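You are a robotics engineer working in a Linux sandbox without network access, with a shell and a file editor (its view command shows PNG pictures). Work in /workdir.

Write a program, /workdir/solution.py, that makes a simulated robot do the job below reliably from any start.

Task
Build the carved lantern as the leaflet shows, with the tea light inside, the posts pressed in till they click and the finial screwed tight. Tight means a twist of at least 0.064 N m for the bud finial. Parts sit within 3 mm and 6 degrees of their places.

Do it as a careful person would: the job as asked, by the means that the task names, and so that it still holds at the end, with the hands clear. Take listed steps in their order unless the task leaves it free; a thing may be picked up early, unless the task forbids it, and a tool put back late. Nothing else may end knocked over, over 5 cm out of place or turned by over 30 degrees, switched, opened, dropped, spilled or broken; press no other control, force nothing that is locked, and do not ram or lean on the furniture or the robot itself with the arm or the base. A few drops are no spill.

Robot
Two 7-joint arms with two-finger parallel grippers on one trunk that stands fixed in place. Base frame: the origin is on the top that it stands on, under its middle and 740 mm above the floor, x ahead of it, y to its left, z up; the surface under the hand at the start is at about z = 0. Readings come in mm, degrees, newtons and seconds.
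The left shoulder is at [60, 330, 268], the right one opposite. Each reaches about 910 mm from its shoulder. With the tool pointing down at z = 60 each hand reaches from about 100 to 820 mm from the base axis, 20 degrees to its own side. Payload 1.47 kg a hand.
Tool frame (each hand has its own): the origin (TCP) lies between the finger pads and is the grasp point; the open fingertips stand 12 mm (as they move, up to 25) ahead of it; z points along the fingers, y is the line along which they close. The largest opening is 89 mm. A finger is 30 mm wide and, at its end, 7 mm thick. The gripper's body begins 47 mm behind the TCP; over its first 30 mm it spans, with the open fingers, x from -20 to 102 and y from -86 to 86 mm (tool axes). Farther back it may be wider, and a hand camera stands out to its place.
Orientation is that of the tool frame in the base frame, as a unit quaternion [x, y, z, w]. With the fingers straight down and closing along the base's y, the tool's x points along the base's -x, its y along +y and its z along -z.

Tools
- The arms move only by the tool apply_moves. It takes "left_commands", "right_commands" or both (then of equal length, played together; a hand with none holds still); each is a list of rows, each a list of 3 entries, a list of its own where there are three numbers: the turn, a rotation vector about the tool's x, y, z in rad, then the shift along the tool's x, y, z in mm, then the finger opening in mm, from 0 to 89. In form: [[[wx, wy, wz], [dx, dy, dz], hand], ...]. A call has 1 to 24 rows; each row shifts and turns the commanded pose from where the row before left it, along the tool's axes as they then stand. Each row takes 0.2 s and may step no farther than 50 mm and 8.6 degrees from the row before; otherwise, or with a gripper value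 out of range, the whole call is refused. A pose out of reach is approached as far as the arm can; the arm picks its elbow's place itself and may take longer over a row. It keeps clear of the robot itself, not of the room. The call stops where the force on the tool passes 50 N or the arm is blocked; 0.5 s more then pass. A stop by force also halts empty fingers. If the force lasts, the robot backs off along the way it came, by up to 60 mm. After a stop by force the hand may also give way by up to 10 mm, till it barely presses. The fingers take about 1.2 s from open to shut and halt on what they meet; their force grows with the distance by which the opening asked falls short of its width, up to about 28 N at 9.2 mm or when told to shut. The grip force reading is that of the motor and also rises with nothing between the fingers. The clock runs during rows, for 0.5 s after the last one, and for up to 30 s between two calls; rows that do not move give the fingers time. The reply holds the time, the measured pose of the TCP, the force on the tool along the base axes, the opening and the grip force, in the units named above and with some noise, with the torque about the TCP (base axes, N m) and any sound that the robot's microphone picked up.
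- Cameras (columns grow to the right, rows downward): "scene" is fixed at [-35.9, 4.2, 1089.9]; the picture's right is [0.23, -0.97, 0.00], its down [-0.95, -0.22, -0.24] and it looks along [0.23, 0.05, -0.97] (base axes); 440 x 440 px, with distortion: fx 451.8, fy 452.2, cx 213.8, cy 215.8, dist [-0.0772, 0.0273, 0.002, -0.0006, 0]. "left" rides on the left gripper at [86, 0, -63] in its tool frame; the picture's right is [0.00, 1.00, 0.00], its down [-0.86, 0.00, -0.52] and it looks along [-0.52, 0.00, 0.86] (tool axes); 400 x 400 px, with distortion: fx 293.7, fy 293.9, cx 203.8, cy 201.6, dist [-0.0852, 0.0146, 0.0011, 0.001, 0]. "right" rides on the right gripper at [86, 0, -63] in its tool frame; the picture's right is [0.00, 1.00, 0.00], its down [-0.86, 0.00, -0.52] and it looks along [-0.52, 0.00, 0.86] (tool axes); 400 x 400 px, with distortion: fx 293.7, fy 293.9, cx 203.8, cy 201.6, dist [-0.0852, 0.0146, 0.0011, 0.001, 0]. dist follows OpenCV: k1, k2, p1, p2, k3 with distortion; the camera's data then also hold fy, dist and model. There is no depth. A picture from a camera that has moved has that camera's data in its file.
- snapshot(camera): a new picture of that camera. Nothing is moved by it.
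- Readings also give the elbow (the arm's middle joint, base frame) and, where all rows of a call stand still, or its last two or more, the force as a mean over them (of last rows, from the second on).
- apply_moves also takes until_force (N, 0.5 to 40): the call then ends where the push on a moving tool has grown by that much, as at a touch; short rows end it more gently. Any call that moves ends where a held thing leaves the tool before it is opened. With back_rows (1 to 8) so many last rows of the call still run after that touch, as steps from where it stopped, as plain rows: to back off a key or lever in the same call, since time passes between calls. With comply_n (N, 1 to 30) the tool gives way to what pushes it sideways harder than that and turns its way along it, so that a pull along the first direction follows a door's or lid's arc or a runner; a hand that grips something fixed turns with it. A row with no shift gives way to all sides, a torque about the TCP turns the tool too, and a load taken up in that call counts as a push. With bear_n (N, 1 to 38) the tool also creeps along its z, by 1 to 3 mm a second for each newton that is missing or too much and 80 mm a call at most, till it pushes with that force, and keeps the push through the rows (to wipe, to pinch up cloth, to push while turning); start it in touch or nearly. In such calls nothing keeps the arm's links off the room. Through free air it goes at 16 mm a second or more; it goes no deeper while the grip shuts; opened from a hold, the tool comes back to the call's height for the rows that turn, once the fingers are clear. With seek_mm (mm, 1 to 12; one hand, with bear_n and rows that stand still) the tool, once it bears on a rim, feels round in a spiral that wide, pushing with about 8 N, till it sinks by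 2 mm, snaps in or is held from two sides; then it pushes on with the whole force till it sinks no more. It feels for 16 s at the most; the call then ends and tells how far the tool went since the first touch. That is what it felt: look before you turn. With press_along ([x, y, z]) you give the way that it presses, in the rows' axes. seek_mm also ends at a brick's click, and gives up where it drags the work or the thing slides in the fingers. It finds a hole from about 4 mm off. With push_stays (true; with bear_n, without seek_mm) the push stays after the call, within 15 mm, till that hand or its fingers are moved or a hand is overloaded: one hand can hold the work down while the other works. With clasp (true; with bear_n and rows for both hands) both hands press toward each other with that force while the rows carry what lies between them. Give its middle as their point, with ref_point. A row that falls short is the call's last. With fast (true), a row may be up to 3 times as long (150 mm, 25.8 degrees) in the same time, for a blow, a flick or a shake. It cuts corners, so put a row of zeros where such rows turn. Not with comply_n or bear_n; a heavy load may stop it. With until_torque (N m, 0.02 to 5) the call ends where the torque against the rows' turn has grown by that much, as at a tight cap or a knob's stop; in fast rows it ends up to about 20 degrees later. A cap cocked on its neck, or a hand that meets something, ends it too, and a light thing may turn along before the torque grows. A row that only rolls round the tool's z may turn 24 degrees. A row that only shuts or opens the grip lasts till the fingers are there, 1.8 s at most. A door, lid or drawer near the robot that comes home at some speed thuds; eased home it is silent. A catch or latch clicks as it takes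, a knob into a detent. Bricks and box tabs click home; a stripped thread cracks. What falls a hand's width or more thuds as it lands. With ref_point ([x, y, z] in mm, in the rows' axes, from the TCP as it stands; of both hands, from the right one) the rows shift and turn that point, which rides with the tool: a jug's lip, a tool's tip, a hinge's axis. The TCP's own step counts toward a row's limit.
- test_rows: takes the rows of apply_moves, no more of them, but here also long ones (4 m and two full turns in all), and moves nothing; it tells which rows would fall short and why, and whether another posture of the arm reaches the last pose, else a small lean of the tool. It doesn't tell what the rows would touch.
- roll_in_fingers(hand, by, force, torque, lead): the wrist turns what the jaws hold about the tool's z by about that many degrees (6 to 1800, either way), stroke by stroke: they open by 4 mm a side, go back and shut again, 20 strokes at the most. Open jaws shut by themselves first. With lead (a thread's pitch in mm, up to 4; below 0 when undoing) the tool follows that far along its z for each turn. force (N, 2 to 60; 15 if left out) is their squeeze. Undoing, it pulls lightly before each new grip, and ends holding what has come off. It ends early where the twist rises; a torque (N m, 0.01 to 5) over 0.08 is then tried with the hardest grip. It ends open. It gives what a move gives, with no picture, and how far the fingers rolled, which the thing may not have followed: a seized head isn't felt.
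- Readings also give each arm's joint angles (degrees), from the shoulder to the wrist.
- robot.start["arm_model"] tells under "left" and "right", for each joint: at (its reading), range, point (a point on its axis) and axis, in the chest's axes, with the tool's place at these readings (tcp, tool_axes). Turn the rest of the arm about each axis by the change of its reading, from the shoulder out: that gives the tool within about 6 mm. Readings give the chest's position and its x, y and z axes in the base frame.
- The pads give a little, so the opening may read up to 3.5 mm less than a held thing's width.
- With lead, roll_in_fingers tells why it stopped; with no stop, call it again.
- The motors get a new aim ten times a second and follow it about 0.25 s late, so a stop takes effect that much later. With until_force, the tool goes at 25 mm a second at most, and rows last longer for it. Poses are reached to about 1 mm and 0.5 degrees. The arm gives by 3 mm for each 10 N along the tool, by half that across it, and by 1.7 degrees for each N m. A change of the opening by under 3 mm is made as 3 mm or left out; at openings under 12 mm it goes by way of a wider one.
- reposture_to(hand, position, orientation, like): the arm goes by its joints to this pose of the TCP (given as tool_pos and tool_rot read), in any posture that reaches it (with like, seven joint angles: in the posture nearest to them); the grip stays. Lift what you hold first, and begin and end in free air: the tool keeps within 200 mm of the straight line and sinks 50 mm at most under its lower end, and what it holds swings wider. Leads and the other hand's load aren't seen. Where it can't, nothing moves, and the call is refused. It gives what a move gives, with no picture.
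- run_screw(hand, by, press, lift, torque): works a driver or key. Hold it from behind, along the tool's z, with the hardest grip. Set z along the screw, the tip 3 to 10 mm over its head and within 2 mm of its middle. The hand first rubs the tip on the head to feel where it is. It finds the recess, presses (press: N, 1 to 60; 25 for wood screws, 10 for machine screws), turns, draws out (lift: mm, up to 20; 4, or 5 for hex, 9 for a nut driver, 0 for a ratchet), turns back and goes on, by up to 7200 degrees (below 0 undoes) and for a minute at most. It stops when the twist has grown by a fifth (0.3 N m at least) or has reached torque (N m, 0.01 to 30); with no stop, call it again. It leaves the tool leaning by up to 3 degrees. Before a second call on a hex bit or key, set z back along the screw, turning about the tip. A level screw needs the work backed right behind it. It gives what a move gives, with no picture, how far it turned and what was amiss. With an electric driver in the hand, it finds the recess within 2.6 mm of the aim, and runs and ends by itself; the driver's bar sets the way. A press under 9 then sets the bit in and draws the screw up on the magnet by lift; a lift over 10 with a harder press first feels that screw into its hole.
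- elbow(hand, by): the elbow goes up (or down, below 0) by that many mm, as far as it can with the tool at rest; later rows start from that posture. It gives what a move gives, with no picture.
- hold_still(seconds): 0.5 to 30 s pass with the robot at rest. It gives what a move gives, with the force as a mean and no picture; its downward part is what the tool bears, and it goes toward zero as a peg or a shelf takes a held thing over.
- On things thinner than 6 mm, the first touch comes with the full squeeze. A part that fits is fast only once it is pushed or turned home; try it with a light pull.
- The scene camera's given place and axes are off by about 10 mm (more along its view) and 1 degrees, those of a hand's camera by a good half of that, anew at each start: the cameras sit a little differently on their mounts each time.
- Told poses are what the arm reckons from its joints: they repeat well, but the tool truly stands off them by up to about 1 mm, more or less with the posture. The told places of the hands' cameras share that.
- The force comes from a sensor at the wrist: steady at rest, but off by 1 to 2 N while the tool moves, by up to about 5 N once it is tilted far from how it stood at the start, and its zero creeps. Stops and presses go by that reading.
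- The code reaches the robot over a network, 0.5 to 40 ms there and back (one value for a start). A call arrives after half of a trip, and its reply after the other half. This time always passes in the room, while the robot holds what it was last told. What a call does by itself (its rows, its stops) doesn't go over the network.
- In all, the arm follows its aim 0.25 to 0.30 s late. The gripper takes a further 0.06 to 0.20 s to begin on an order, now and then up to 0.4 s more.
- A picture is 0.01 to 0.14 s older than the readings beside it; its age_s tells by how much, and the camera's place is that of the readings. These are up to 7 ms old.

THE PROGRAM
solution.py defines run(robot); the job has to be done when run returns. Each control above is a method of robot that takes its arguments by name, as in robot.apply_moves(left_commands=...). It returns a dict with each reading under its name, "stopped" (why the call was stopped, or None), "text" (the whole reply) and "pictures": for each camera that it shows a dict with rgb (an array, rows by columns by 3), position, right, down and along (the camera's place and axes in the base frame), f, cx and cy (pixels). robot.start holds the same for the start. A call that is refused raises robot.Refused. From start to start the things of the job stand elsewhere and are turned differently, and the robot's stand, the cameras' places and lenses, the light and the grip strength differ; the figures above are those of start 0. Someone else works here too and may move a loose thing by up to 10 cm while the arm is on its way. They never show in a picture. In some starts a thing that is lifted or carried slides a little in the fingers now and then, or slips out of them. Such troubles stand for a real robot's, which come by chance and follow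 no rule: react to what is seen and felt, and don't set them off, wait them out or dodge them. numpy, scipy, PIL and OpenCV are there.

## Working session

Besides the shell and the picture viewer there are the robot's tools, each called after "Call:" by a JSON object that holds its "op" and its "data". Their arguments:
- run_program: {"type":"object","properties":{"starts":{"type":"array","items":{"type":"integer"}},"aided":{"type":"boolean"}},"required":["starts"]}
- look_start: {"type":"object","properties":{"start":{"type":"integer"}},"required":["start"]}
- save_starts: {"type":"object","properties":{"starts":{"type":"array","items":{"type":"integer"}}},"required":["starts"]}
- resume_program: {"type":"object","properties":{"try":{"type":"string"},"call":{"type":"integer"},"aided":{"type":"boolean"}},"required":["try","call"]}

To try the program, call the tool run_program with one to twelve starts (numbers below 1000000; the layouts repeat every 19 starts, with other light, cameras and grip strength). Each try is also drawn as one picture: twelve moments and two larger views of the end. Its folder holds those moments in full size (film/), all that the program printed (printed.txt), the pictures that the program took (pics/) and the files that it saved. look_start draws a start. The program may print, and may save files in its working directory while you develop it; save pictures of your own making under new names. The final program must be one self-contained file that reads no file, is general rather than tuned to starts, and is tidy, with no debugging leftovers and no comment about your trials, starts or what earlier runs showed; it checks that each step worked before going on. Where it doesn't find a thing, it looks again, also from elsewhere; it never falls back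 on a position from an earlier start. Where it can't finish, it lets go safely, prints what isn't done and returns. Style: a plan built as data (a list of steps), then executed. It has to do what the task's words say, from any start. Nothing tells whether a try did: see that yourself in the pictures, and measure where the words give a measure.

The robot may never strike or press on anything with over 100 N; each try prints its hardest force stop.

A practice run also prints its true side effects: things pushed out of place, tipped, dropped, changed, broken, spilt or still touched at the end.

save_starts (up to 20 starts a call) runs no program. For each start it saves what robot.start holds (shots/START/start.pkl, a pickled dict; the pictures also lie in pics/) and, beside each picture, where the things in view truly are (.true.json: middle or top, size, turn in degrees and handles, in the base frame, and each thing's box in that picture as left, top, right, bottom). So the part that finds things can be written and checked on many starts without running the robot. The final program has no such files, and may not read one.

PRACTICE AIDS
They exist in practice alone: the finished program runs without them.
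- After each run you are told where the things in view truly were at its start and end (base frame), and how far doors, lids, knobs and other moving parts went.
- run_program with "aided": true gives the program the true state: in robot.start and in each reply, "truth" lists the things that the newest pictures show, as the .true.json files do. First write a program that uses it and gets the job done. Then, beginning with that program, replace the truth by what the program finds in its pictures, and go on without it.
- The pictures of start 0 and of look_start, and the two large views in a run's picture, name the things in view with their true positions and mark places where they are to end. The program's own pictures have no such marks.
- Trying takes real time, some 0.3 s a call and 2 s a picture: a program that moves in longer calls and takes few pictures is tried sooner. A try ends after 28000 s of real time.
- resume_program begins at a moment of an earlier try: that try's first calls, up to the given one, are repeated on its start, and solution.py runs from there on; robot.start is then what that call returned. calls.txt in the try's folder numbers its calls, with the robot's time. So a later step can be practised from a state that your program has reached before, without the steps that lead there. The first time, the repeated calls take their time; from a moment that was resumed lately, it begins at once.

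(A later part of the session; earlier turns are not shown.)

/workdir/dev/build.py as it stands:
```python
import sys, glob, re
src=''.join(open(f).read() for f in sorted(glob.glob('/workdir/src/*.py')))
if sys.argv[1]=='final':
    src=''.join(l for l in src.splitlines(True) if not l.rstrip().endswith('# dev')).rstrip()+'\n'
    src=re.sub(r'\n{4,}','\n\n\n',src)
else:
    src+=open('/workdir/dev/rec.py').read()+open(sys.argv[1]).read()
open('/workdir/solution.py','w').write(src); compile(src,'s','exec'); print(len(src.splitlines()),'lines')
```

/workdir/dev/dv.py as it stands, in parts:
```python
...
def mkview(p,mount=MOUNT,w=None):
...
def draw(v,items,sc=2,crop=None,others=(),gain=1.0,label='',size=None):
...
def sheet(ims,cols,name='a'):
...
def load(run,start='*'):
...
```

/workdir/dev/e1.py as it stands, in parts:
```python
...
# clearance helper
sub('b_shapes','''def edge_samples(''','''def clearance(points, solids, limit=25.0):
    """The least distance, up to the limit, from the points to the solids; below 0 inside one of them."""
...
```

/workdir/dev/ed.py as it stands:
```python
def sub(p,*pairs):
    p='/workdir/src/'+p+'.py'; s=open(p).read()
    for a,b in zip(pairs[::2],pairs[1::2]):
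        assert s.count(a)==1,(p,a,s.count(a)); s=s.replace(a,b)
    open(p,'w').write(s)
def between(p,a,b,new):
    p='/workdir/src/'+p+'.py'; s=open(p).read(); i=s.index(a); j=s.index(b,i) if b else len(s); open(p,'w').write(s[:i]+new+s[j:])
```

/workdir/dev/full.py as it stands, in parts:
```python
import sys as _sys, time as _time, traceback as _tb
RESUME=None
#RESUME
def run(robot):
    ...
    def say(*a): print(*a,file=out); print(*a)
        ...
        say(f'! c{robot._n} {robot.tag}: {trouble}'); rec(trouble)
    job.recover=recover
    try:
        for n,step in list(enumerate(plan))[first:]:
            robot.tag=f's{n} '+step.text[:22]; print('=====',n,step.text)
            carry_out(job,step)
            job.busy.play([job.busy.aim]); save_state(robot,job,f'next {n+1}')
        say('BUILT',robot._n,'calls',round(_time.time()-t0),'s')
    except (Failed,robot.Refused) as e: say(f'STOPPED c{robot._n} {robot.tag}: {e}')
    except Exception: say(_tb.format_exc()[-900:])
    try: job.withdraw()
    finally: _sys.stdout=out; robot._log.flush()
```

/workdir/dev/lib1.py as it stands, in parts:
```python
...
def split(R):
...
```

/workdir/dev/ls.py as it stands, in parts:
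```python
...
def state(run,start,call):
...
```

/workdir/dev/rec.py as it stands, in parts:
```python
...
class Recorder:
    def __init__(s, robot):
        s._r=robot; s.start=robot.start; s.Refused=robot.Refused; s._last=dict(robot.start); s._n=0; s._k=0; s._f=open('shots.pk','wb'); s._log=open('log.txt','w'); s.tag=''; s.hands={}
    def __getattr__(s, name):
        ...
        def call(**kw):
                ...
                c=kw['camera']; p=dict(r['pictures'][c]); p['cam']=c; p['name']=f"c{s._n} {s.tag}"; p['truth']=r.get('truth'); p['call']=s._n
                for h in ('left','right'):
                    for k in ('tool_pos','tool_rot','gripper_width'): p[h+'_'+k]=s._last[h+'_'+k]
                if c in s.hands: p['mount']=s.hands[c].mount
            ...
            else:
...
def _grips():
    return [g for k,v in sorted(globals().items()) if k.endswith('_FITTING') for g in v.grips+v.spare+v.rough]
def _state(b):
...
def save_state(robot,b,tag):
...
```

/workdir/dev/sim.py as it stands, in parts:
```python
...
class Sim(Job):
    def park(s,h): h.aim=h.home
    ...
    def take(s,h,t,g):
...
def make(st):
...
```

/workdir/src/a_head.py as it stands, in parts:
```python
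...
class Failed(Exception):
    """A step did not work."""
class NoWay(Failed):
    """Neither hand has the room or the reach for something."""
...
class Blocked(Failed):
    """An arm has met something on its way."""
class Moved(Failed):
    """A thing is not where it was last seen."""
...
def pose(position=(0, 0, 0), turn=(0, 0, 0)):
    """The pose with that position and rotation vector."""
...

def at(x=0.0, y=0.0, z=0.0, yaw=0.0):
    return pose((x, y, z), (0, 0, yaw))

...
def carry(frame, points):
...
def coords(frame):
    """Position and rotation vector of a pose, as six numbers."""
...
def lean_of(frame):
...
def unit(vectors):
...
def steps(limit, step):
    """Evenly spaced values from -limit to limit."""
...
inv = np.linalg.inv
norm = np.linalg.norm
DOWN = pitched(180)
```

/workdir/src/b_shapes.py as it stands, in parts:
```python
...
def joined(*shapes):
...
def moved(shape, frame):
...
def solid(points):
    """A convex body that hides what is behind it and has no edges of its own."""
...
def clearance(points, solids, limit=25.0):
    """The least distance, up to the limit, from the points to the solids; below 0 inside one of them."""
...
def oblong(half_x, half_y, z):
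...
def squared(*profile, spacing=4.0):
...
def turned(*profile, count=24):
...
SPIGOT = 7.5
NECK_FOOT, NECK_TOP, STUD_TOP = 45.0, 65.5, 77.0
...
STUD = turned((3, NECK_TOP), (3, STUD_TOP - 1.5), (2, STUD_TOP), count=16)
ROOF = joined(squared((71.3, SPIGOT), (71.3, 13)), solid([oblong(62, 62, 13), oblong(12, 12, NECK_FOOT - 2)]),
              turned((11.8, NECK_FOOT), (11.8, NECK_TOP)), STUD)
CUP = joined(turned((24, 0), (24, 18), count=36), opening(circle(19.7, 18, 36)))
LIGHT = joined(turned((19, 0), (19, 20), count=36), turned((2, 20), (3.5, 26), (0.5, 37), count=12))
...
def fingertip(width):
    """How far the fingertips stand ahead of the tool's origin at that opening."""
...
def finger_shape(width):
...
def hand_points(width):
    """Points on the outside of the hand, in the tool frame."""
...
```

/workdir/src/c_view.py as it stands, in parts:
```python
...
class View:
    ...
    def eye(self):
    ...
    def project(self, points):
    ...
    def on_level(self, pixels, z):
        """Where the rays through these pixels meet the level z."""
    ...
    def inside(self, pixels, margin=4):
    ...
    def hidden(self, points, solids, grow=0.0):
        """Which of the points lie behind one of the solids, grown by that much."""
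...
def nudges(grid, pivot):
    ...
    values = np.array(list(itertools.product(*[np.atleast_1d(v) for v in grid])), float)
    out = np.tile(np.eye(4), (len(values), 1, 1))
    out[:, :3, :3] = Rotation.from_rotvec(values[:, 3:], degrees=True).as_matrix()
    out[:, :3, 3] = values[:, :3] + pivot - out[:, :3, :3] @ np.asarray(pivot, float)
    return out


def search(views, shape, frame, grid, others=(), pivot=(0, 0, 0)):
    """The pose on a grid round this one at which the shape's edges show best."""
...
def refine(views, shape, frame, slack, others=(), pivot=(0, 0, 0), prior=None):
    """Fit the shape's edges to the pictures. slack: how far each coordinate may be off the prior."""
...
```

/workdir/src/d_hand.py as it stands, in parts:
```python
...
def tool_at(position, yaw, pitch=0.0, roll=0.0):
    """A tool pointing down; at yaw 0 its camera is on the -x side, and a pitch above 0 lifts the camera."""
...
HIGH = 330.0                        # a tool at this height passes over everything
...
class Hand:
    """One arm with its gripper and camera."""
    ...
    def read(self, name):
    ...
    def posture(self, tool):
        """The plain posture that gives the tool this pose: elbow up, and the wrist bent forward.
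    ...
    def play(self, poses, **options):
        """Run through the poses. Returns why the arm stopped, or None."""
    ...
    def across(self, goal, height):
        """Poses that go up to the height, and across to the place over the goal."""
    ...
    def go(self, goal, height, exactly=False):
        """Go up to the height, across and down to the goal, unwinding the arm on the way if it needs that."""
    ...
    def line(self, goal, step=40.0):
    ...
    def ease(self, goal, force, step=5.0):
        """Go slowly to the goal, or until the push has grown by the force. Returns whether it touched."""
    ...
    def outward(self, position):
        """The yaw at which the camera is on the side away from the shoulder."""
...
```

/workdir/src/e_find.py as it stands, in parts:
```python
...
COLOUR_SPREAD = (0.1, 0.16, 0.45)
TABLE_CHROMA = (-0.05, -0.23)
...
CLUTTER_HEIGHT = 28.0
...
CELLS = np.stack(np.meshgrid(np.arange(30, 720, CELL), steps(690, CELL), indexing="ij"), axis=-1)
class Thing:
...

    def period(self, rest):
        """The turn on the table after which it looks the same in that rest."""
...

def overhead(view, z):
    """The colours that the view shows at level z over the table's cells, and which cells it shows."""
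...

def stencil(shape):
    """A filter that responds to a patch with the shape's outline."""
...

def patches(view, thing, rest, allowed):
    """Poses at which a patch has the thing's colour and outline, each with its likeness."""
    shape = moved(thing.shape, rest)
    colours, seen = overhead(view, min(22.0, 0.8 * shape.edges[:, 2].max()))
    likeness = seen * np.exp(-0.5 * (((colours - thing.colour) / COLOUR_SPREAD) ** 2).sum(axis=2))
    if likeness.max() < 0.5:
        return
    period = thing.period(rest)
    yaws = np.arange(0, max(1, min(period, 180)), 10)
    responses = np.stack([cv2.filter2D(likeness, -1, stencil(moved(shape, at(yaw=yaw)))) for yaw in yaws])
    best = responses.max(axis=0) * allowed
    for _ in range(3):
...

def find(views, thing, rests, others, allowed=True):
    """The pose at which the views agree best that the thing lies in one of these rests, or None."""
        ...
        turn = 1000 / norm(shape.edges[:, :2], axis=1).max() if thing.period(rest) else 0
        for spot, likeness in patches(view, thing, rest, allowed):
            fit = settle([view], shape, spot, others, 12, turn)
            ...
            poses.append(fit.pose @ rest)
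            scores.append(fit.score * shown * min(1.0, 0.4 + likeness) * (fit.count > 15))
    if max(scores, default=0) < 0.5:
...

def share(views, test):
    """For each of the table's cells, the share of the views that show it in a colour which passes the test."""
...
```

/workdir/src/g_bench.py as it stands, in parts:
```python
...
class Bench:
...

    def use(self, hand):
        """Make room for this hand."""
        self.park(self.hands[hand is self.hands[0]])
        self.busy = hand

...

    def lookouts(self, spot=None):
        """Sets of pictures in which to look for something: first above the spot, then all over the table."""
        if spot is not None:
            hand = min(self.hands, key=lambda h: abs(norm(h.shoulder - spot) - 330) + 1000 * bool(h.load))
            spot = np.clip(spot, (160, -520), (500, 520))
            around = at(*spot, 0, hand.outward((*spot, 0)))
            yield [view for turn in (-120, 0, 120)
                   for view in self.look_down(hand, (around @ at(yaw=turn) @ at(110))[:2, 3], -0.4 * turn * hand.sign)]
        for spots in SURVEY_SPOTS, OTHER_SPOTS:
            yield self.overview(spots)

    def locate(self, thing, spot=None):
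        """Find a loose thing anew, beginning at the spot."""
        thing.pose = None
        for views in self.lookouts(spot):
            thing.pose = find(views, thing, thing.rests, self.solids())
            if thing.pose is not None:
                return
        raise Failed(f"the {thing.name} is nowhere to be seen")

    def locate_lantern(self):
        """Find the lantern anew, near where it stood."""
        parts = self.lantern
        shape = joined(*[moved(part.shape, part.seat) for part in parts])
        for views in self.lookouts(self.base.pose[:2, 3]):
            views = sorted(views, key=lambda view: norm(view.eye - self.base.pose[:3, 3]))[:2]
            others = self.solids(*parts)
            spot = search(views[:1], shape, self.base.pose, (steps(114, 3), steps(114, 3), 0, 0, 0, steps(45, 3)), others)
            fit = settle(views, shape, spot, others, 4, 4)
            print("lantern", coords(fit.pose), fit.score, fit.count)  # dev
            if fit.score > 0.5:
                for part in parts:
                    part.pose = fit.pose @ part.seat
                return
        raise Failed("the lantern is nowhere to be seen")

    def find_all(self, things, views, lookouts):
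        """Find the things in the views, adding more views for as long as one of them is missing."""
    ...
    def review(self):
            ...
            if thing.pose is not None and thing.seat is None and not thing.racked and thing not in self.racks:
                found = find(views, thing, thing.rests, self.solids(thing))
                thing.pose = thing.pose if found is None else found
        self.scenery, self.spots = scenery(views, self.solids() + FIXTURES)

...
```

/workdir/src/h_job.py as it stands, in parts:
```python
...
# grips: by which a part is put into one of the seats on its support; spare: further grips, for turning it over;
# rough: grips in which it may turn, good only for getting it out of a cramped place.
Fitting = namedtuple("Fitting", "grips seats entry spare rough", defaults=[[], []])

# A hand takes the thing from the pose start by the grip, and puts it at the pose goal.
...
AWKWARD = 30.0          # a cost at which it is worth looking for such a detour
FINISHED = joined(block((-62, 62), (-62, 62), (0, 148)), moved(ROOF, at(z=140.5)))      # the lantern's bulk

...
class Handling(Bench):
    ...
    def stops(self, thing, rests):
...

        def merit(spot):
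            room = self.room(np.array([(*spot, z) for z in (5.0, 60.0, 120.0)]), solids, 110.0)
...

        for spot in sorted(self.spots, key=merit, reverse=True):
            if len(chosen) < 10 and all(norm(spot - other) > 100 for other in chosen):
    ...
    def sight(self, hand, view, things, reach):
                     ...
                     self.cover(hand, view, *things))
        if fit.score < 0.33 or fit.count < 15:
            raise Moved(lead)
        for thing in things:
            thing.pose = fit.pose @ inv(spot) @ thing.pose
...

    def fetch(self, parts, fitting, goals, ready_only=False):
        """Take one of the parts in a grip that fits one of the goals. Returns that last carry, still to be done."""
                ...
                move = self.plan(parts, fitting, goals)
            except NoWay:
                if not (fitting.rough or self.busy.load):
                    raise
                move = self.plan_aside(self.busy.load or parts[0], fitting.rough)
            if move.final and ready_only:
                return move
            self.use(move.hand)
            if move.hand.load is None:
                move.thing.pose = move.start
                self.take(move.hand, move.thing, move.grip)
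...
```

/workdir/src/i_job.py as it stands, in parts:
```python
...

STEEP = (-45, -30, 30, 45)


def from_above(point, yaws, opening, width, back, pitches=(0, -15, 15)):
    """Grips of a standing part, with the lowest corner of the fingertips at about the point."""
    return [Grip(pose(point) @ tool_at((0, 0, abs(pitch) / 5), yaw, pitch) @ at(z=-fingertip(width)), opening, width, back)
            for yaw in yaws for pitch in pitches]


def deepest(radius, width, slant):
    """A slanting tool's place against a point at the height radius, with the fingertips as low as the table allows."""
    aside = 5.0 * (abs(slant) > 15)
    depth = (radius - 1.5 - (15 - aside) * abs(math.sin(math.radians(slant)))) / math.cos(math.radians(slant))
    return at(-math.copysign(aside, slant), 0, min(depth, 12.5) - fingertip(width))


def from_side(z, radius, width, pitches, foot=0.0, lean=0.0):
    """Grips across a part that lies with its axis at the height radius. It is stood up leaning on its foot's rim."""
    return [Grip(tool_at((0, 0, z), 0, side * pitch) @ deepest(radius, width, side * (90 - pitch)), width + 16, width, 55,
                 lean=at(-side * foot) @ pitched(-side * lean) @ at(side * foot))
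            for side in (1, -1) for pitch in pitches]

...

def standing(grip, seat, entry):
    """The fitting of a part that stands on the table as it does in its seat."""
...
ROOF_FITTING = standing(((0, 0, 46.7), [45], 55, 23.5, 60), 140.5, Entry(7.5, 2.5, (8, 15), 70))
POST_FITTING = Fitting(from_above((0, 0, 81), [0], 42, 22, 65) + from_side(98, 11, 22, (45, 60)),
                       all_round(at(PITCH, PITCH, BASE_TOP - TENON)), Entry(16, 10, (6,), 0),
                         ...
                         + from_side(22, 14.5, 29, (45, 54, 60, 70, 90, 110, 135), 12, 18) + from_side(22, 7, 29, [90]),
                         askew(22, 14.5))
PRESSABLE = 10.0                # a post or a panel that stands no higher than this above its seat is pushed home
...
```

```bash
cd /workdir/dev; python3 - <<'EOF'
from ed import *
sub('h_job','''        if fit.score < 0.33 or fit.count < 15:
            raise Moved(lead)
''','''        if fit.score < 0.33:
            raise Moved(lead)
        if fit.count < 15:
            return 0.0
''')
sub('b_shapes','''ROOF = joined(squared((71.3, SPIGOT), (71.3, 13)), solid([oblong(62, 62, 13), oblong(12, 12, NECK_FOOT - 2)]),
              turned((11.8, NECK_FOOT), (11.8, NECK_TOP)), STUD)
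''','''ROOF = joined(squared((30.5, 0), (30.5, SPIGOT)), squared((71.3, SPIGOT), (71.3, 13)),
              solid([oblong(62, 62, 13), oblong(12, 12, NECK_FOOT - 2)]),
              turned((11.8, NECK_FOOT), (11.8, NECK_TOP)), STUD)
''')
between('e_find','def overhead(view, z):','def stencil','''def cells_in(view, z):
    """The pixels at which the view shows level z over the table's cells, and which cells it shows."""
    points = np.dstack([CELLS, np.full(CELLS.shape[:2], z)])
    pixels = view.project(points).astype(np.float32)
    seen = view.inside(pixels)
    seen[seen] = ~view.hidden(points[seen], view.fingers, 2)
    return pixels, seen


@functools.lru_cache(32)
def tints(view):
    """The colour of each pixel, less that of the table."""
    red, green, blue = cv2.split(np.log(cv2.blur(view.rgb, (2, 2)) + 6))
    colours = cv2.merge([red - green, blue - green, green])
    pixels, seen = cells_in(view, 0)
    samples, table = cv2.remap(colours, pixels, None, cv2.INTER_LINEAR)[seen], np.r_[TABLE_CHROMA, 0]
    for radius in (0.17, 0.12, 0.08, 0.08):
        bare = norm(samples[:, :2] - table[:2], axis=1) < radius
        table = np.median(samples[bare], axis=0) if bare.any() else table
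    return colours - table.astype(np.float32)


def overhead(view, z):
    """The colours that the view shows at level z over the table's cells, and which cells it shows."""
    pixels, seen = cells_in(view, z)
    return cv2.remap(tints(view), pixels, None, cv2.INTER_LINEAR), seen


def likeness(colours, thing):
    return np.exp(-0.5 * (((colours - thing.colour) / COLOUR_SPREAD) ** 2).sum(axis=-1))


''')
sub('e_find','''    likeness = seen * np.exp(-0.5 * (((colours - thing.colour) / COLOUR_SPREAD) ** 2).sum(axis=2))
    if likeness.max() < 0.5:
''','''    alike = seen * likeness(colours, thing)
    if alike.max() < 0.5:
''','cv2.filter2D(likeness, -1','cv2.filter2D(alike, -1',
'for spot, likeness in patches(view, thing, rest, allowed):','for spot, strength in patches(view, thing, rest):',
'0.4 + likeness','0.4 + strength',
'def patches(view, thing, rest, allowed):','def patches(view, thing, rest):',
'responses.max(axis=0) * allowed','responses.max(axis=0)',
'def find(views, thing, rests, others, allowed=True):','def find(views, thing, rests, others):',
'each with its likeness.','each with the strength of that match.',
'''def share(views, test):''','''def skin(shape, rng, count=200):
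    """Points spread over the shape's hull, and the hull's normals there."""
    hull = ConvexHull(shape.edges[:, :3])
    corners = hull.points[hull.simplices]
    areas = norm(np.cross(corners[:, 1] - corners[:, 0], corners[:, 2] - corners[:, 0]), axis=1)
    faces = np.searchsorted(np.cumsum(areas) / areas.sum(), (np.arange(count) + 0.5) / count)
    return (rng.dirichlet((1, 1, 1), count)[..., None] * corners[faces]).sum(axis=1), hull.equations[faces, :3]


def odds(view, thing, others, backdrop):
    """For each pixel, from 1 where it shows the thing's colour to -1 where it rules the thing out."""
    value = np.clip(4 * likeness(tints(view), thing) - 1, -1, 1)
    ground = view.on_level(np.indices(value.shape).T[::2, ::2], 0)
    for solids, weight in (others, 0.6), (backdrop + view.fingers, 0.0):
        covered = np.uint8(view.hidden(ground, solids, 1)).reshape(np.array(value.shape) // 2)
        value = np.where(cv2.resize(covered, value.shape), weight * value.clip(min=0), value)
    return cv2.GaussianBlur(value, (0, 0), 1.5)


def silhouettes(views, maps, shape, rng):
    """Poses, in any orientation, at which the shape's silhouette gathers the most odds from the maps."""
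    points, normals = skin(shape, rng)
    middle = points.mean(axis=0)

    def gathered(frames):
        turn, total = np.swapaxes(frames[..., :3, :3], -1, -2), 0
        world, facing = (points - middle) @ turn + frames[..., None, :3, 3], normals @ turn
        for view, values in zip(views, maps):
            pixels = view.project(world)
            columns, rows = np.moveaxis(np.rint(pixels).astype(int).clip(0, len(values) - 1), -1, 0)
            slant = np.abs(np.einsum("...k,...k", facing, unit(world[..., :1, :] - view.eye)))
            total += (values[rows, columns] * view.inside(pixels) * slant).mean(axis=-1)
        return total

    seeds = [view.on_level(rng.choice(np.argwhere(values.T > 0.35), 1200), rng.uniform(10, 200, (1200, 1)))
             for view, values in zip(views, maps) if values.max() > 0.35]
    if not seeds:
        return []
    frames = poses_of(np.c_[np.vstack(seeds), Rotation.random(1200 * len(seeds), rng).as_rotvec(degrees=True)])
    frames = frames[np.argsort(-gathered(frames))[:40]]
    spread = np.r_[3 * [0.4 * norm(points - middle, axis=1).max()], 40, 40, 40]
    for scale in np.geomspace(1, 0.05, 16):
        changes = rng.normal(size=(len(frames), 50, 6)) * spread * scale * np.linspace(0, 1, 50)[:, None]
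        tries = frames[:, None] @ poses_of(changes)
        frames = tries[np.arange(len(frames)), gathered(tries).argmax(axis=1)]
    print("   gathered", np.sort(gathered(frames))[::-4])  # dev
    return frames[np.argsort(-gathered(frames))] @ pose(-middle)


def find_astray(views, thing, others, backdrop):
    """The best fit of a thing that may lie anyhow, on the table or on something else; or None."""
    maps, shape = [odds(view, thing, others, backdrop) for view in views], thing.shape
    middle, size = shape.edges[:, :3].mean(axis=0), norm(np.ptp(shape.edges[:, :3], axis=0))
    tilts = steps(min(16, 900 / size), min(8, 450 / size))
    grid = (steps(6, 3), steps(6, 3), steps(6, 3), tilts, tilts, tilts if thing.symmetry else 0)
    starts, fits = [], []
    for start in silhouettes(views, maps, shape, np.random.default_rng(0)):
        if len(starts) < 10 and not any(thing.matches(start, other) for other in starts):
            starts.append(start)
            fit = refine(views, shape, search(views, shape, start, grid, others, middle),
                         (5, 5, 5, 6, 6, 6 * bool(thing.symmetry)), others, middle)
            points = carry(fit.pose, shape.edges[:, :3])
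            gap = min(clearance(points, others, 40), points[:, 2].min())
            print("   astray", carry(start, middle).round(), round(lean_of(start)), "->", carry(fit.pose, middle).round(), round(lean_of(fit.pose)), round(fit.score, 2), fit.count, round(gap))  # dev
            if -10 < gap < CLUTTER_HEIGHT:
                fits.append(fit)
    return max(fits, key=merit, default=None)


def merit(fit):
    return fit.score ** 2 * fit.count * (fit.score > 0.45)


def share(views, test):''',
'''    def period(self, rest):''','''    def matches(self, frame, other):
        """Whether it looks about the same in the two poses."""
        return any(norm(coords(inv(other) @ same) / (8, 8, 8, 12, 12, 12)) < 1 for same in self.alike(frame))

    def period(self, rest):''')
sub('c_view','''    out = np.tile(np.eye(4), (len(values), 1, 1))
    out[:, :3, :3] = Rotation.from_rotvec(values[:, 3:], degrees=True).as_matrix()
    out[:, :3, 3] = values[:, :3] + pivot - out[:, :3, :3] @ np.asarray(pivot, float)
    return out
''','''    return pose(pivot) @ poses_of(values) @ inv(pose(pivot))
''')
sub('a_head','''def at(x=0.0''','''def poses_of(values):
    """The poses for an array of positions and rotation vectors, six numbers each."""
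    rows = np.reshape(values, (-1, 6))
    out = np.tile(np.eye(4), (len(rows), 1, 1))
    out[:, :3, :3], out[:, :3, 3] = Rotation.from_rotvec(rows[:, 3:], degrees=True).as_matrix(), rows[:, :3]
    return out.reshape(*values.shape[:-1], 4, 4)


def at(x=0.0''')
sub('h_job','''        def merit(spot):''','''        def openness(spot):''','key=merit','key=openness')
EOF
cat > a1.py <<'EOF'
from ls import *
j=state(30,58,int(sorted(glob.glob('/workdir/runs/030_start58/state_*.pk'),key=lambda f:int(f.split('_')[-1][:-3]))[-1].split('_')[-1][:-3]))
S=load(30,58); V=[mkview(S[i],S[i]['mount']) for i in (97,98,99)]
t=j.roof; t.pose=None; t0=time.time()
fit=find_astray(V,t,j.solids(),j.scenery+FIXTURES); print(time.time()-t0,fit.score,fit.count,carry(fit.pose,(0,0,38.5)),lean_of(fit.pose))
M=[odds(v,t,j.solids(),j.scenery+FIXTURES) for v in V]
sheet([draw(v,[(t.shape,fit.pose)],crop=480,others=j.solids(),gain=1.5) for v in V]+[cv2.resize(cv2.cvtColor(np.uint8(127+127*m[::-1,::-1]),cv2.COLOR_GRAY2BGR),(480,480)) for m in M],3)
EOF
python3 a1.py
```

```text
   gathered [1.46 1.44 1.44 1.43 1.43 1.41 1.4  1.39 1.38 1.36]
   astray [225. 197.  27.] 155 -> [223. 192.  39.] 157 0.83 379 -2
   astray [225. 202.  16.] 151 -> [224. 202.  24.] 156 0.46 207 -17
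   astray [227. 200.  13.] 166 -> [226. 203.  21.] 160 0.4 168 -21
   astray [228. 199.   7.] 163 -> [231. 201.  13.] 164 0.32 148 -30
   astray [225. 200.  14.] 158 -> [231. 204.  21.] 159 0.43 186 -20
   astray [222. 196.  26.] 154 -> [223. 192.  39.] 157 0.83 380 -2
   astray [223. 191.  24.] 169 -> [223. 193.  38.] 159 0.76 350 -4
   astray [222. 193.  36.] 147 -> [223. 192.  40.] 156 0.82 377 -1
   astray [222. 192.  33.] 157 -> [223. 192.  40.] 157 0.83 378 -1
   astray [232. 182.  65.] 21 -> [238. 182.  78.] 24 0.44 237 -3
18.4063241481781 0.8278867102396514 380 [221.47 193.85  33.94] 157.08277495250496
```

View /workdir/out/a.png

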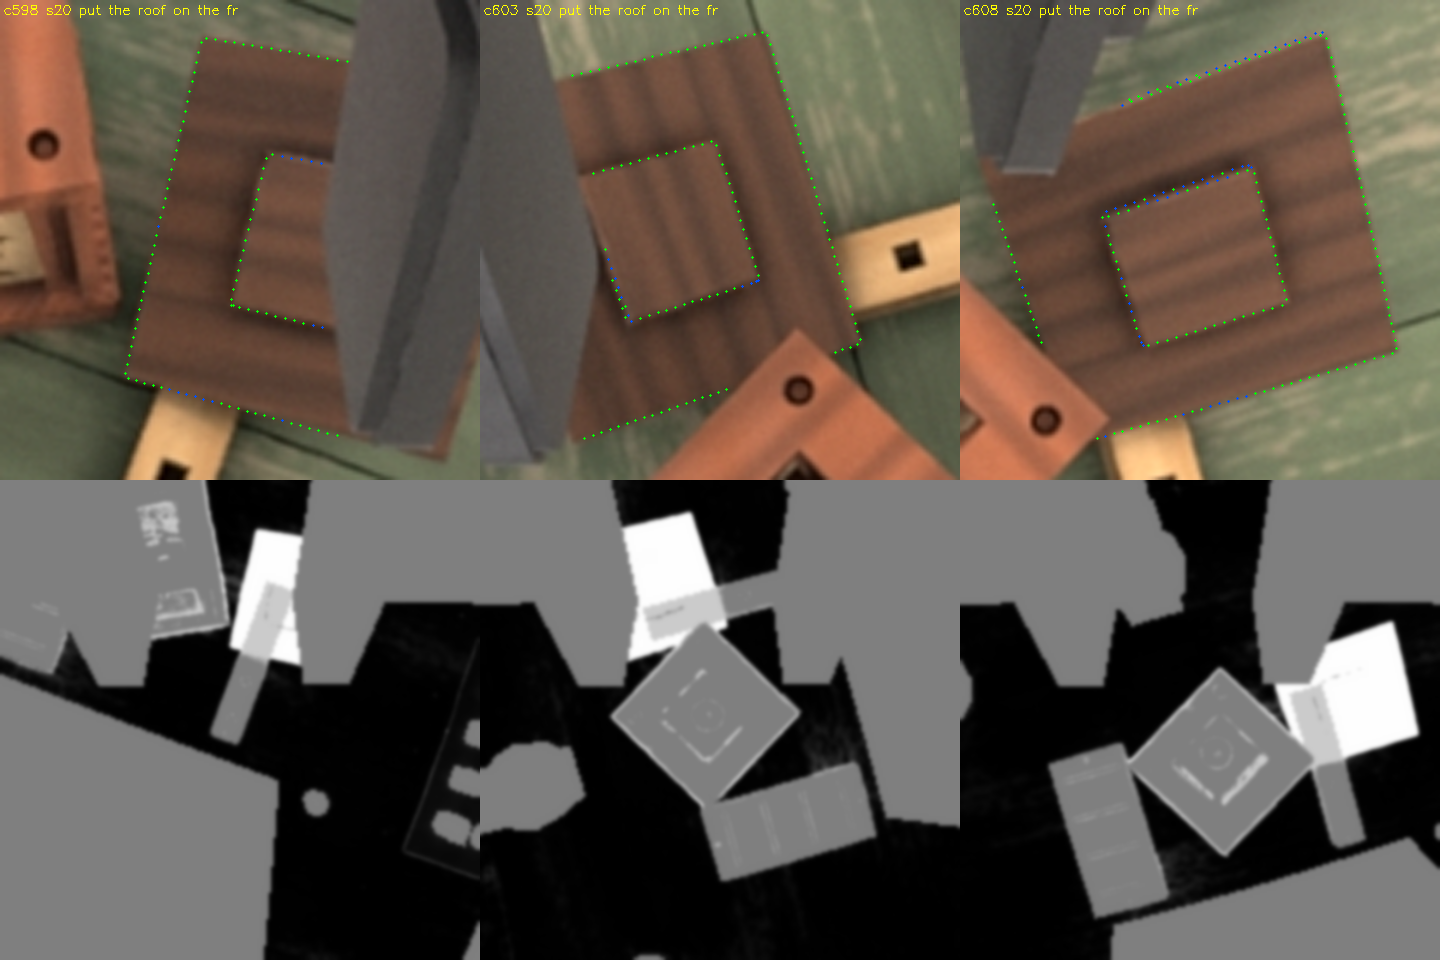

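```bash
cd /workdir/dev; python3 - <<'EOF'
from ed import *
between('g_bench','    def lookouts(self','    def locate_lantern','''    def lookouts(self, spot=None):
        """Sets of pictures in which to look for something: first from around the spot, then all over the table."""
        if spot is not None:
            spot = np.clip(spot, (170, -520), (520, 520))
            hand = min(self.hands, key=lambda h: abs(norm(h.shoulder - spot) - 380) + 1000 * bool(h.load))
            hand.opening, around = 0, at(*spot, 0, hand.outward((*spot, 0)))
            yield [view for turn in (-100, 0, 100)
                   for view in self.look_down(hand, (around @ at(yaw=turn) @ at(125))[:2, 3], 0.6 * turn * hand.sign)]
        for spots in SURVEY_SPOTS, OTHER_SPOTS:
            yield self.overview(spots)

    def spot_in(self, views, thing):
        """The best fit of a loose thing in the views, or None."""
        others = self.solids(thing)
        flat = find(views, thing, thing.rests, others)
        fits = [] if flat is None else [refine(views, thing.shape, flat, (0.01,) * 6, others)]
        print("flat", [(round(fit.score, 2), fit.count) for fit in fits])  # dev
        if not any(fit.score > 0.75 for fit in fits):
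            astray = find_astray(views, thing, others, self.scenery + FIXTURES)
            fits += [astray] if astray and not (fits and thing.matches(flat, astray.pose)) else []
        return max(filter(merit, fits), key=merit, default=None)

    def locate(self, thing, spot=None):
        """Find a loose thing anew, beginning at the spot. What shows far from the spot is looked at again."""
        thing.pose = None
        for views in self.lookouts(spot):
            fit = self.spot_in(views, thing)
            if fit and (spot is None or norm(fit.pose[:2, 3] - spot) > 170):
                fit = self.spot_in(next(self.lookouts(fit.pose[:2, 3])), thing)
            if fit:
                sunk = carry(fit.pose, thing.shape.edges[:, :3])[:, 2].min()
                thing.pose = at(z=-sunk * (sunk < 2)) @ fit.pose
                print("located", thing.name, carry(thing.pose, (0, 0, thing.shape.edges[:, 2].max() / 2)).round(), round(lean_of(thing.pose)), round(fit.score, 2), fit.count)  # dev
                return
        raise Failed(f"the {thing.name} is nowhere to be seen")

''')
sub('h_job','''# rough: grips in which it may turn, good only for getting it out of a cramped place.
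Fitting = namedtuple("Fitting", "grips seats entry spare rough", defaults=[[], []])
''','''# under: grips of its underside; rough: grips in which it may turn, good only for getting it out of a cramped place.
Fitting = namedtuple("Fitting", "grips seats entry spare under rough", defaults=[[], [], []])
''','''FINISHED =''','''PASSING = (400, 0, 340) # where one hand passes a part to the other
FINISHED =''',
'''    def fetch(self, parts''','''    def turn_over(self, thing, fitting):
        """Take an upturned thing by its underside, and pass it to the other hand."""
        if not self.busy.load:
            solids = self.solids(thing)
            options = [(*self.approach(hand, thing, thing.pose, grip.pose, grip.opening, solids), hand, grip)
                       for hand in self.hands for grip in fitting.under]
            cost, start, hand, grip = min(options, key=lambda option: option[0])
            if cost == math.inf:
                raise NoWay(f"there is no way to take the {thing.name}")
            self.use(hand)
            thing.pose = start
            self.take(hand, thing, grip)
        giver, taker, grip = self.busy, self.other(self.busy), fitting.grips[0]
        goals = [frame @ inv(giver.held) for frame in thing.alike(pose(PASSING, (90 * giver.sign, 0, 0)))]
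        giver.go(min(goals, key=lambda goal: abs(giver.posture(goal).joints[6])), HIGH + giver.hang)
        self.sight_load(giver, giver.look())
        fingers = moved(finger_shape(giver.width), giver.tool).solids
        goals = [frame @ grip.pose for frame in thing.alike(giver.tool @ giver.held)]
        goal = min(goals, key=lambda goal: abs(taker.posture(goal).joints[6])
                   - 30 * clearance(carry(goal, hand_points(grip.opening)), fingers, 8.0))
        taker.opening = grip.opening
        taker.go(goal @ at(z=-110), HIGH)
        taker.line(goal @ at(z=-35))
        taker.ease(goal, 4)
        taker.grip(0)
        if abs(taker.width - grip.width) > grip.leeway:
            taker.grip(grip.opening)
            taker.line(goal @ at(z=-110))
            raise Blocked(f"the {taker.side} hand did not get hold of the {thing.name}")
        taker.load, taker.hold, taker.held = thing, grip, inv(taker.tool) @ goal @ inv(grip.pose)
        giver.load, self.busy = None, taker
        giver.grip(giver.hold.opening)
        giver.line(giver.aim @ at(z=-80))
        self.park(giver)
        taker.go(tool_at(PASSING, taker.outward(PASSING)), HIGH + taker.hang)

    def fetch(self, parts''',
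'''            except NoWay:
                if not (fitting.rough or self.busy.load):
                    raise
                move = self.plan_aside(self.busy.load or parts[0], fitting.rough)
''','''            except NoWay:
                load = self.busy.load
                if fitting.under and (lean_of(inv(self.busy.held) @ DOWN) > 90 if load else lean_of(parts[0].pose) > 90):
                    self.turn_over(parts[0], fitting)
                    continue
                if not (fitting.rough or load):
                    raise
                move = self.plan_aside(load or parts[0], fitting.rough)
''')
sub('g_bench','''    def use(self, hand):
        """Make room for this hand."""
        self.park(self.hands[hand is self.hands[0]])
''','''    def other(self, hand):
        return self.hands[hand is self.hands[0]]

    def use(self, hand):
        """Make room for this hand."""
        self.park(self.other(hand))
''','''                found = find(views, thing, thing.rests, self.solids(thing))
                thing.pose = thing.pose if found is None else found
''','''                if refine(views, thing.shape, thing.pose, (2,) * 6, self.solids(thing)).score < 0.45:
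                    self.locate(thing, thing.pose[:2, 3])
''')
between('i_job','def from_above(','def deepest','''def from_above(point, yaws, opening, width, back, pitches=(0, -15, 15)):
    """Grips of a standing part, with the lowest corner of the fingertips at about the point's height."""
    return [Grip(pose(point) @ tool_at((0, 0, abs(pitch) / 5), yaw, pitch) @ at(z=-fingertip(width)), opening, width, back)
            for yaw in yaws for pitch in pitches]


def steep(point, yaws, opening, width, back):
    """Grips of a standing part with the hand leaning far over, and a corner of the fingertips just past the point."""
    return [Grip(pose(point) @ tool_at((0, 0, 0), yaw, pitch) @ at(CORNER * np.sign(pitch), 0, 3 - fingertip(width)) @ at(z=-3),
                 opening, width, back) for yaw in yaws for pitch in (-60, -45, -30, 30, 45, 60)]


def from_below(z, opening, width):
    """Grips of an upturned part, with the fingertips at z along its axis."""
    return [grip._replace(pose=DOWN @ grip.pose) for grip in from_above((0, 0, -z), [0], opening, width, 55, (0, -20, 20))]


''')
sub('i_job','''STEEP = (-45, -30, 30, 45)
''','''CORNER = 9.0
''')
EOF
python3 - <<'EOF'
import sys; sys.path.insert(0,'/workdir/dev')
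import glob
for f in sorted(glob.glob('/workdir/src/[a-h]*.py')): exec(open(f).read())
np.set_printoptions(precision=1,suppress=True)
for p in (30,45,60):
  for s in (1,-1):
    T=tool_at((0,0,0),0,p)@at(9*s,0,-fingertip(47)); print(p,s,carry(T,[(-15,0,fingertip(47)),(15,0,fingertip(47))])[:,::2].ravel())
EOF
```

```text
30 1 [  5.2  -3.  -20.8  12. ]
30 -1 [ 20.8 -12.   -5.2   3. ]
45 1 [  4.2  -4.2 -17.   17. ]
45 -1 [ 17.  -17.   -4.2   4.2]
60 1 [  3.   -5.2 -12.   20.8]
60 -1 [ 12.  -20.8  -3.    5.2]
```

```bash
cd /workdir/dev; python3 - <<'EOF'
from ed import *
between('i_job','CORNER = 9.0','def from_below','''STEEP = (-60, -45, -30, 30, 45, 60)


def from_above(point, yaws, opening, width, back, pitches=(0, -15, 15)):
    """Grips of a standing part, with the lowest corner of the fingertips at the point's height."""
    def tool(yaw, pitch):
        aside = 9.0 * (abs(pitch) > 25)
        rise = (15 - aside) * abs(math.sin(math.radians(pitch)))
        return pose(point) @ tool_at((0, 0, rise), yaw, pitch) @ at(math.copysign(aside, pitch), 0, -fingertip(width))

    return [Grip(tool(yaw, pitch), opening, width, back) for yaw in yaws for pitch in pitches]


''')
between('i_job','def standing(','POST_FITTING =','''CUP_FITTING = Fitting(from_above((0, 0, 8), [0], 65, 47, 55), [at(z=20)], Entry(6, 2.5, (4, 8), 0),
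                      from_above((0, 0, 3), [0], 65, 47, 55, STEEP), from_below(11, 65, 47))
LIGHT_FITTING = Fitting(from_above((0, 0, 11.6), [0], 55, 38, 60), [at(z=30)], Entry(8, 2.5, (4, 8), 0),
                        from_above((0, 0, 3), [0], 55, 38, 60, STEEP), from_below(12, 55, 38))
FRAME_FITTING = Fitting(from_above((0, 46.25, 2.5), [0, 180], 58, 29.5, 60), [at(z=134)], Entry(11, 4.5, (8, 15), 60),
                        from_above((0, 46.25, 2.5), [0, 180], 50, 29.5, 60, STEEP))
ROOF_FITTING = Fitting(from_above((0, 0, 46.7), [45], 55, 23.5, 60), [at(z=140.5)], Entry(7.5, 2.5, (8, 15), 70),
                       from_above((0, 0, 46.7), [45], 45, 23.5, 60, STEEP), from_below(6.5, 76, 61))
''')
sub('i_job','''                         askew(22, 14.5))''','''                         rough=askew(22, 14.5))''')
sub('h_job','''(lean_of(inv(self.busy.held) @ DOWN) > 90 if load else lean_of(parts[0].pose) > 90)''','''lean_of(DOWN @ self.busy.held if load else parts[0].pose) > 90''')
EOF
sed -i 's/for g in v.grips+v.spare+v.rough/for g in v.grips+v.spare+v.under+v.rough/' rec.py
cat > a2.py <<'EOF'
from ls import *
j=make(1)
for t,F in ((j.roof,ROOF_FITTING),(j.cup,CUP_FITTING),(j.light,LIGHT_FITTING)):
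  for giver in j.hands:
    for g0 in F.under:
        taker=j.other(giver); grip=F.grips[0]; held=inv(g0.pose)
        goals=[f@g0.pose for f in t.alike(pose(PASSING,(90*giver.sign,0,0)))]
        G=min(goals,key=lambda g:abs(giver.posture(g).joints[6]))
        fingers=moved(finger_shape(g0.width),G).solids
        goals=[f@grip.pose for f in t.alike(G@held)]
        T=min(goals,key=lambda g:abs(taker.posture(g).joints[6])-30*clearance(carry(g,hand_points(grip.opening)),fingers,8.0))
        print(t.name,giver.side,giver.posture(G).joints.round(),round(giver.posture(G).span),G[:3,0].round(1),'|',taker.posture(T).joints.round(),round(taker.posture(T).span),T[:3,0].round(1),round(clearance(carry(T,hand_points(grip.opening)),fingers)),taker.posture(T@at(z=-110)).joints.round(),round(lean_of(DOWN@held)))
EOF
python3 a2.py
```

```text
roof left [ 14. -13.   0. 145.  99.  80. -42.] 317 [ 1. -0.  0.] | [  2. -14.  -0. 146.  92.  88.   0.] 313 [ 0.7 -0.  -0.7] 25 [-19. -11.  -0. 143.  77. 104.   0.] 180
roof left [ 11.   1.  -0. 147. 110. 101.  33.] 307 [-0.  -0.3 -0.9] | [  2. -14.  -0. 146.  92.  88.   0.] 313 [ 0.7 -0.  -0.7] 25 [-19. -11.  -0. 143.  77. 104.   0.] 160
roof left [ 26. -28.   0. 157. 122.  56. -48.] 258 [ 0.9  0.3 -0. ] | [  2. -14.  -0. 146.  92.  88.   0.] 313 [ 0.7 -0.  -0.7] 25 [-19. -11.  -0. 143.  77. 104.   0.] 160
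roof right [ 14. -12.  -0. 144. 100.  80. -45.] 320 [1. 0. 0.] | [  2. -14.   0. 147.  91.  88.   3.] 309 [ 0.7  0.  -0.7] 25 [-19. -11.   0. 144.  77. 104.   3.] 180
roof right [ 11.   1.   0. 146. 109. 101.  30.] 310 [ 0.   0.3 -0.9] | [  2. -14.   0. 147.  91.  88.   3.] 309 [ 0.7  0.  -0.7] 25 [-19. -11.   0. 144.  77. 104.   3.] 160
roof right [ 25. -28.  -0. 156. 124.  56. -51.] 261 [ 0.9 -0.3 -0. ] | [  2. -14.   0. 147.  91.  88.   3.] 309 [ 0.7  0.  -0.7] 25 [-19. -11.   0. 144.  77. 104.   3.] 160
cup left [ 14. -13.   0. 145.  99.  80.   3.] 317 [ 0.7 -0.  -0.7] | [ 10. -13.  -0. 145.  97.  82. -75.] 317 [0.9 0.  0.5] 12 [-11. -13.  -0. 145.  82.  99. -75.] 180
cup left [  9.   7.  -0. 138. 100. 105.   6.] 352 [ 0.5 -0.3 -0.8] | [ 10. -13.  -0. 145.  97.  82. -60.] 317 [1.  0.  0.3] 12 [-11. -13.  -0. 145.  82.  99. -60.] 160
cup left [ 28. -30.   0. 153. 108.  47.  -6.] 280 [ 0.8  0.3 -0.5] | [ 10. -13.  -0. 145.  97.  82.  60.] 317 [-0.3 -0.  -1. ] 12 [-11. -13.  -0. 145.  82.  99.  60.] 160
cup right [ 14. -12.  -0. 144. 100.  80.   0.] 321 [ 0.7  0.  -0.7] | [ 10. -13.   0. 146.  97.  82. -72.] 313 [ 0.9 -0.   0.5] 12 [-12. -13.   0. 146.  82.  99. -72.] 180
cup right [  9.   7.   0. 137.  99. 105.   3.] 355 [ 0.5  0.3 -0.8] | [ 10. -13.   0. 146.  97.  82. -57.] 313 [ 1.  -0.   0.3] 12 [-12. -13.   0. 146.  82.  99. -57.] 160
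cup right [ 28. -30.  -0. 152. 110.  47.  -9.] 283 [ 0.8 -0.3 -0.5] | [ 10. -13.   0. 146.  97.  82.  63.] 313 [-0.3  0.  -1. ] 12 [-12. -13.   0. 146.  82.  99.  63.] 160
tea light left [ 14. -13.   0. 145.  99.  80.   3.] 317 [ 0.7 -0.  -0.7] | [  9. -13.  -0. 145.  97.  83.  90.] 316 [-0.7 -0.  -0.7] 11 [-12. -13.  -0. 145.  81.  99.  90.] 180
tea light left [  9.   7.  -0. 138. 100. 105.   6.] 352 [ 0.5 -0.3 -0.8] | [  9. -13.  -0. 145.  97.  83. -60.] 316 [1.  0.  0.3] 8 [-12. -13.  -0. 145.  81.  99. -60.] 160
tea light left [ 28. -30.   0. 153. 108.  47.  -6.] 280 [ 0.8  0.3 -0.5] | [  9. -13.  -0. 145.  97.  83.  60.] 316 [-0.3 -0.  -1. ] 8 [-12. -13.  -0. 145.  81.  99.  60.] 160
tea light right [ 14. -12.  -0. 144. 100.  80.   0.] 321 [ 0.7  0.  -0.7] | [  9. -14.   0. 146.  96.  83. -87.] 313 [ 0.7 -0.   0.7] 11 [-13. -13.   0. 145.  82.  99. -87.] 180
tea light right [  9.   7.   0. 137.  99. 105.   3.] 356 [ 0.5  0.3 -0.8] | [  9. -14.   0. 146.  96.  83. -57.] 313 [ 1.  -0.   0.3] 8 [-13. -13.   0. 145.  82.  99. -57.] 160
tea light right [ 28. -30.  -0. 152. 110.  47.  -9.] 283 [ 0.8 -0.3 -0.5] | [  9. -14.   0. 146.  96.  83.  63.] 313 [-0.3  0.  -1. ] 8 [-13. -13.   0. 145.  82.  99.  63.] 160
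```

```bash
cd /workdir/dev; python3 - <<'EOF'
from ed import *
sub('h_job','PASSING = (400, 0, 340) # where','PASSING = (400, 0, 360) # where')
sub('i_job',''', 60, STEEP), from_below(12, 55, 38))''',''', 60, STEEP))''')
s=open('full.py').read()
s=s.replace('''    job.recover=recover
''','''    job.recover=recover
    if DROPS:
        rng=np.random.default_rng(int(abs(robot.start['left_tool_pos'][0]*10)+abs(robot.start['right_tool_pos'][1]*10))+SEED)
        budget=dict(DROPS); trav=job.travel; play=Hand.play; count={}
        def travel(hand,goal):
            t=hand.load
            if t and budget.get(t.name,0)>0:
                n=len(hand.across(goal,goal[2,3] if goal[2,3]>200 else 230))+(goal[2,3]<160)*3; count[hand]=int(n*rng.uniform(0.35,1.0))
            try: trav(hand,goal)
            finally: count.pop(hand,None)
        def dropping(hand,poses,**o):
            if hand in count:
                k=count[hand]; count[hand]-=len(poses)
                if k<len(poses):
                    count.pop(hand); budget[hand.load.name]-=1; k=max(k-1,0); poses=poses[:k+3]; rows=hand.rows(poses)[:24]
                    for r in rows[k:]: r[2]=min(89.0,hand.width+10)
                    hand.call('apply_moves',**{hand.side+'_commands':rows}); hand.aim=hand.tool
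                    say(f'  drop {hand.load.name} at',poses[min(k+1,len(poses)-1)][:3,3].round()); hand.call('hold_still',seconds=1.0)
                    return play(hand,[hand.aim]*6)
            return play(hand,poses,**o)
        job.travel=travel; Hand.play=dropping
    loc=job.locate
    def locate(t,spot=None):
        k0=robot._k; _pickle.dump((job.things.index(t),spot,k0),open(f'loc_{robot._n}.pk','wb')); save_state(robot,job,'locate')
        try: loc(t,spot)
        finally:
            tr=[(q['centre'],q['tilt']) for q in robot.truth or [] if t.name.split()[-1] in q['name'] and 'leaflet' not in q['name']]
            say('  loc',t.name,'None' if t.pose is None else (carry(t.pose,(0,0,t.shape.edges[:,2].max()/2)).round().tolist(),round(lean_of(t.pose))),'true',tr[-1:] if not t.rack else '',robot._k-k0,'pics')
    job.locate=locate
''').replace('RESUME=None\n','RESUME=None; DROPS=None; SEED=0\n').replace('''            carry_out(job,step)
''','''            try: carry_out(job,step)
            except Failed as e:
                if not (DROPS and ('tea light' in step.text or 'ready' in step.text)): raise
                say('SKIPPED',step.text,e); job.withdraw()
''')
open('full.py','w').write(s)
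s=open('rec.py').read()
s=s.replace("s.tag=''; s.hands={}","s.tag=''; s.hands={}; s.truth=None").replace("                for h in ('left','right'):\n                    for k","                s.truth=[q for q in s.truth or [] if q['name'] not in [x['name'] for x in r.get('truth') or []]]+(r.get('truth') or [])\n                for h in ('left','right'):\n                    for k")
open('rec.py','w').write(s)
s=open('build.py').read()
s=s.replace("open(sys.argv[1]).read()\n","open(sys.argv[1]).read().replace('#RESUME',sys.argv[2] if sys.argv[2:] else '')\n")
open('build.py','w').write(s)
EOF
cat > a3.py <<'EOF'
from ls import *
j=state(30,58,562) if os.path.exists('/workdir/runs/030_start58/state_562.pk') else state(30,58,int(sorted(glob.glob('/workdir/runs/030_start58/state_*.pk'),key=lambda f:int(f.split('_')[-1][:-3]))[-1].split('_')[-1][:-3]))
S=load(30,58); V=[mkview(S[i],S[i]['mount']) for i in (97,98,99)]
j.roof.pose=None; t0=time.time(); f=j.spot_in(V,j.roof); print(time.time()-t0); j.roof.pose=f.pose
so=j.solids(j.roof)
print([(h.side,round(j.approach(h,j.roof,f.pose,g.pose,g.opening,so)[0],1)) for h in j.hands for g in ROOF_FITTING.under])
t0=time.time(); f=j.spot_in(V,j.finial); print(time.time()-t0,coords(f.pose))
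EOF
python3 a3.py | grep -v astray; (python3 sim.py 0 5 > /tmp/s1.txt &  python3 sim.py 16 10 > /tmp/s2.txt; wait); cat /tmp/s1.txt /tmp/s2.txt | sed -E 's/(pos|pan)[LR][0-9]+(\([0-9]+\))?\*?>[LR][0-9]+(\([0-9]+\))?\*? //g'; cat chk.py | head -30
```

```text
flat []
   gathered [1.46 1.44 1.44 1.43 1.43 1.41 1.4  1.39 1.38 1.36]
20.248783588409424
[('left', inf), ('left', np.float64(3.9)), ('left', inf), ('right', inf), ('right', np.float64(5.1)), ('right', inf)]
find finial [448.34 300.07   0.     0.     0.     0.  ] 0.83 0.96 0.0
flat [(np.float64(0.84), 57)]
0.9179444313049316 [448.34 300.07  -0.    -0.     0.     0.  ]
0 26s cupR22>R5 ligR22>R6 finL14* [384,86 t5 arm77]>L22* finR6* [510,-420 t52 arm59]>R71* fraL38>L20 rooL58*>L40* finR37>R11
5 19s cupL19>L5 ligL22>L6 finR19* [390,-480 t36 arm89]>R79* fraL28(598)>L20 rooL72>L40 finR96>R11
16 14s cupL37(590)>L5 ligL24>L6 finL25* [170,-60 t42 arm82]>L18* fraR40*>R18* rooR80>R40 finR19>R11
10 18s cupL17>L5 ligR46>R6 finR10* [330,-510 t36 arm99]>R61* fraL28(616)*>L18* rooL66*>L40* finR78>R11
import pickle, numpy as np
from scipy.spatial.transform import Rotation as Rot
np.set_printoptions(precision=2,suppress=True,linewidth=200)
def mount(p,pos,rot):
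    R=Rot.from_quat(rot).as_matrix()
    C=np.array([p['right'],p['down'],p['along']]).T
    return R.T@(np.array(p['position'])-pos), np.degrees(Rot.from_matrix(R.T@C).as_rotvec())
sh=pickle.load(open('runs/006_start0/shots.pkl','rb'))
for c in ('right','left'):
    m=np.array([np.r_[mount(p,p[c+'_tool_pos'],p[c+'_tool_rot'])] for p in sh if p['cam']==c])
    print(c,m.mean(0),m.std(0))
for s in range(0,19,3):
    d=pickle.load(open(f'shots/{s}/start.pkl','rb'))
    print(s,*[np.r_[mount(d['pictures'][c],d[c+'_tool_pos'],d[c+'_tool_rot'])] for c in ('left','right')], [d['pictures']['left'][k] for k in ('f','fy','cx','cy','dist')])
import cv2
for i,p in enumerate(sh): print(i,p['name'],p['age_s'],end='; ')
```

```bash
cd /workdir/dev; cat > a4.py <<'EOF'
from ls import *
import io,contextlib
for st in map(int,sys.argv[2:]):
    run=int(sys.argv[1]); c=min(int(f.split('_')[-1][:-3]) for f in glob.glob(f'/workdir/runs/{run:03d}_start{st}/state_*.pk'))
    j=state(run,st,c); S=[p for p in load(run,st) if p['call']<=c]; M={h.side:h.mount for h in j.hands}
    V=[mkview(p,M[p['cam']]) for p in S[:8]]; out=[]; t0=time.time()
    with contextlib.redirect_stdout(io.StringIO()):
        for t in (j.base,j.frame,j.roof,j.cup,j.light,j.finial):
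            p=find(V,t,t.rests[:1],j.solids(t)); out.append(None if p is None else round(norm(p[:3,3]-t.pose[:3,3]),1))
    b,sp=scenery(V,j.solids()+FIXTURES)
    print(st,*out,len(b),len(j.scenery),len(sp),len(j.spots),round(time.time()-t0))
EOF
(python3 a4.py 30 57 58 60 61 63 64 > /tmp/s1.txt & python3 a4.py 30 66 67 69 70 73 75 > /tmp/s2.txt; wait); cat /tmp/s1.txt /tmp/s2.txt; cd ..; cp -r src bak/src_0030;  python3 dev/build.py dev/full.py "DROPS={'cup':2,'tea light':2,'top frame':2,'roof':2,'finial':2}"
```

```text
57 0.9 0.0 0.0 0.0 0.0 0.0 10 10 132 132 14
58 0.4 0.0 0.0 0.0 0.0 0.0 13 13 94 94 14
60 0.9 0.0 0.0 0.0 0.0 0.0 13 12 151 151 12
61 0.4 0.0 0.0 0.0 0.0 0.0 14 14 100 100 13
63 0.2 0.0 0.0 0.0 0.0 0.0 14 14 105 105 13
64 0.5 0.0 0.0 0.0 0.0 1.2 12 12 89 89 13
66 0.7 0.0 0.0 0.0 0.0 0.0 12 12 89 89 14
67 0.3 0.0 0.0 0.0 0.0 0.0 14 14 112 112 14
69 0.6 0.0 0.0 0.0 0.0 0.0 12 12 95 95 14
70 0.5 0.0 0.0 0.0 0.0 0.0 14 14 123 122 13
73 1.8 0.0 0.0 0.0 0.0 0.0 14 14 24 24 14
75 0.9 0.0 0.0 0.0 0.0 0.0 13 13 60 60 13
2104 lines
```

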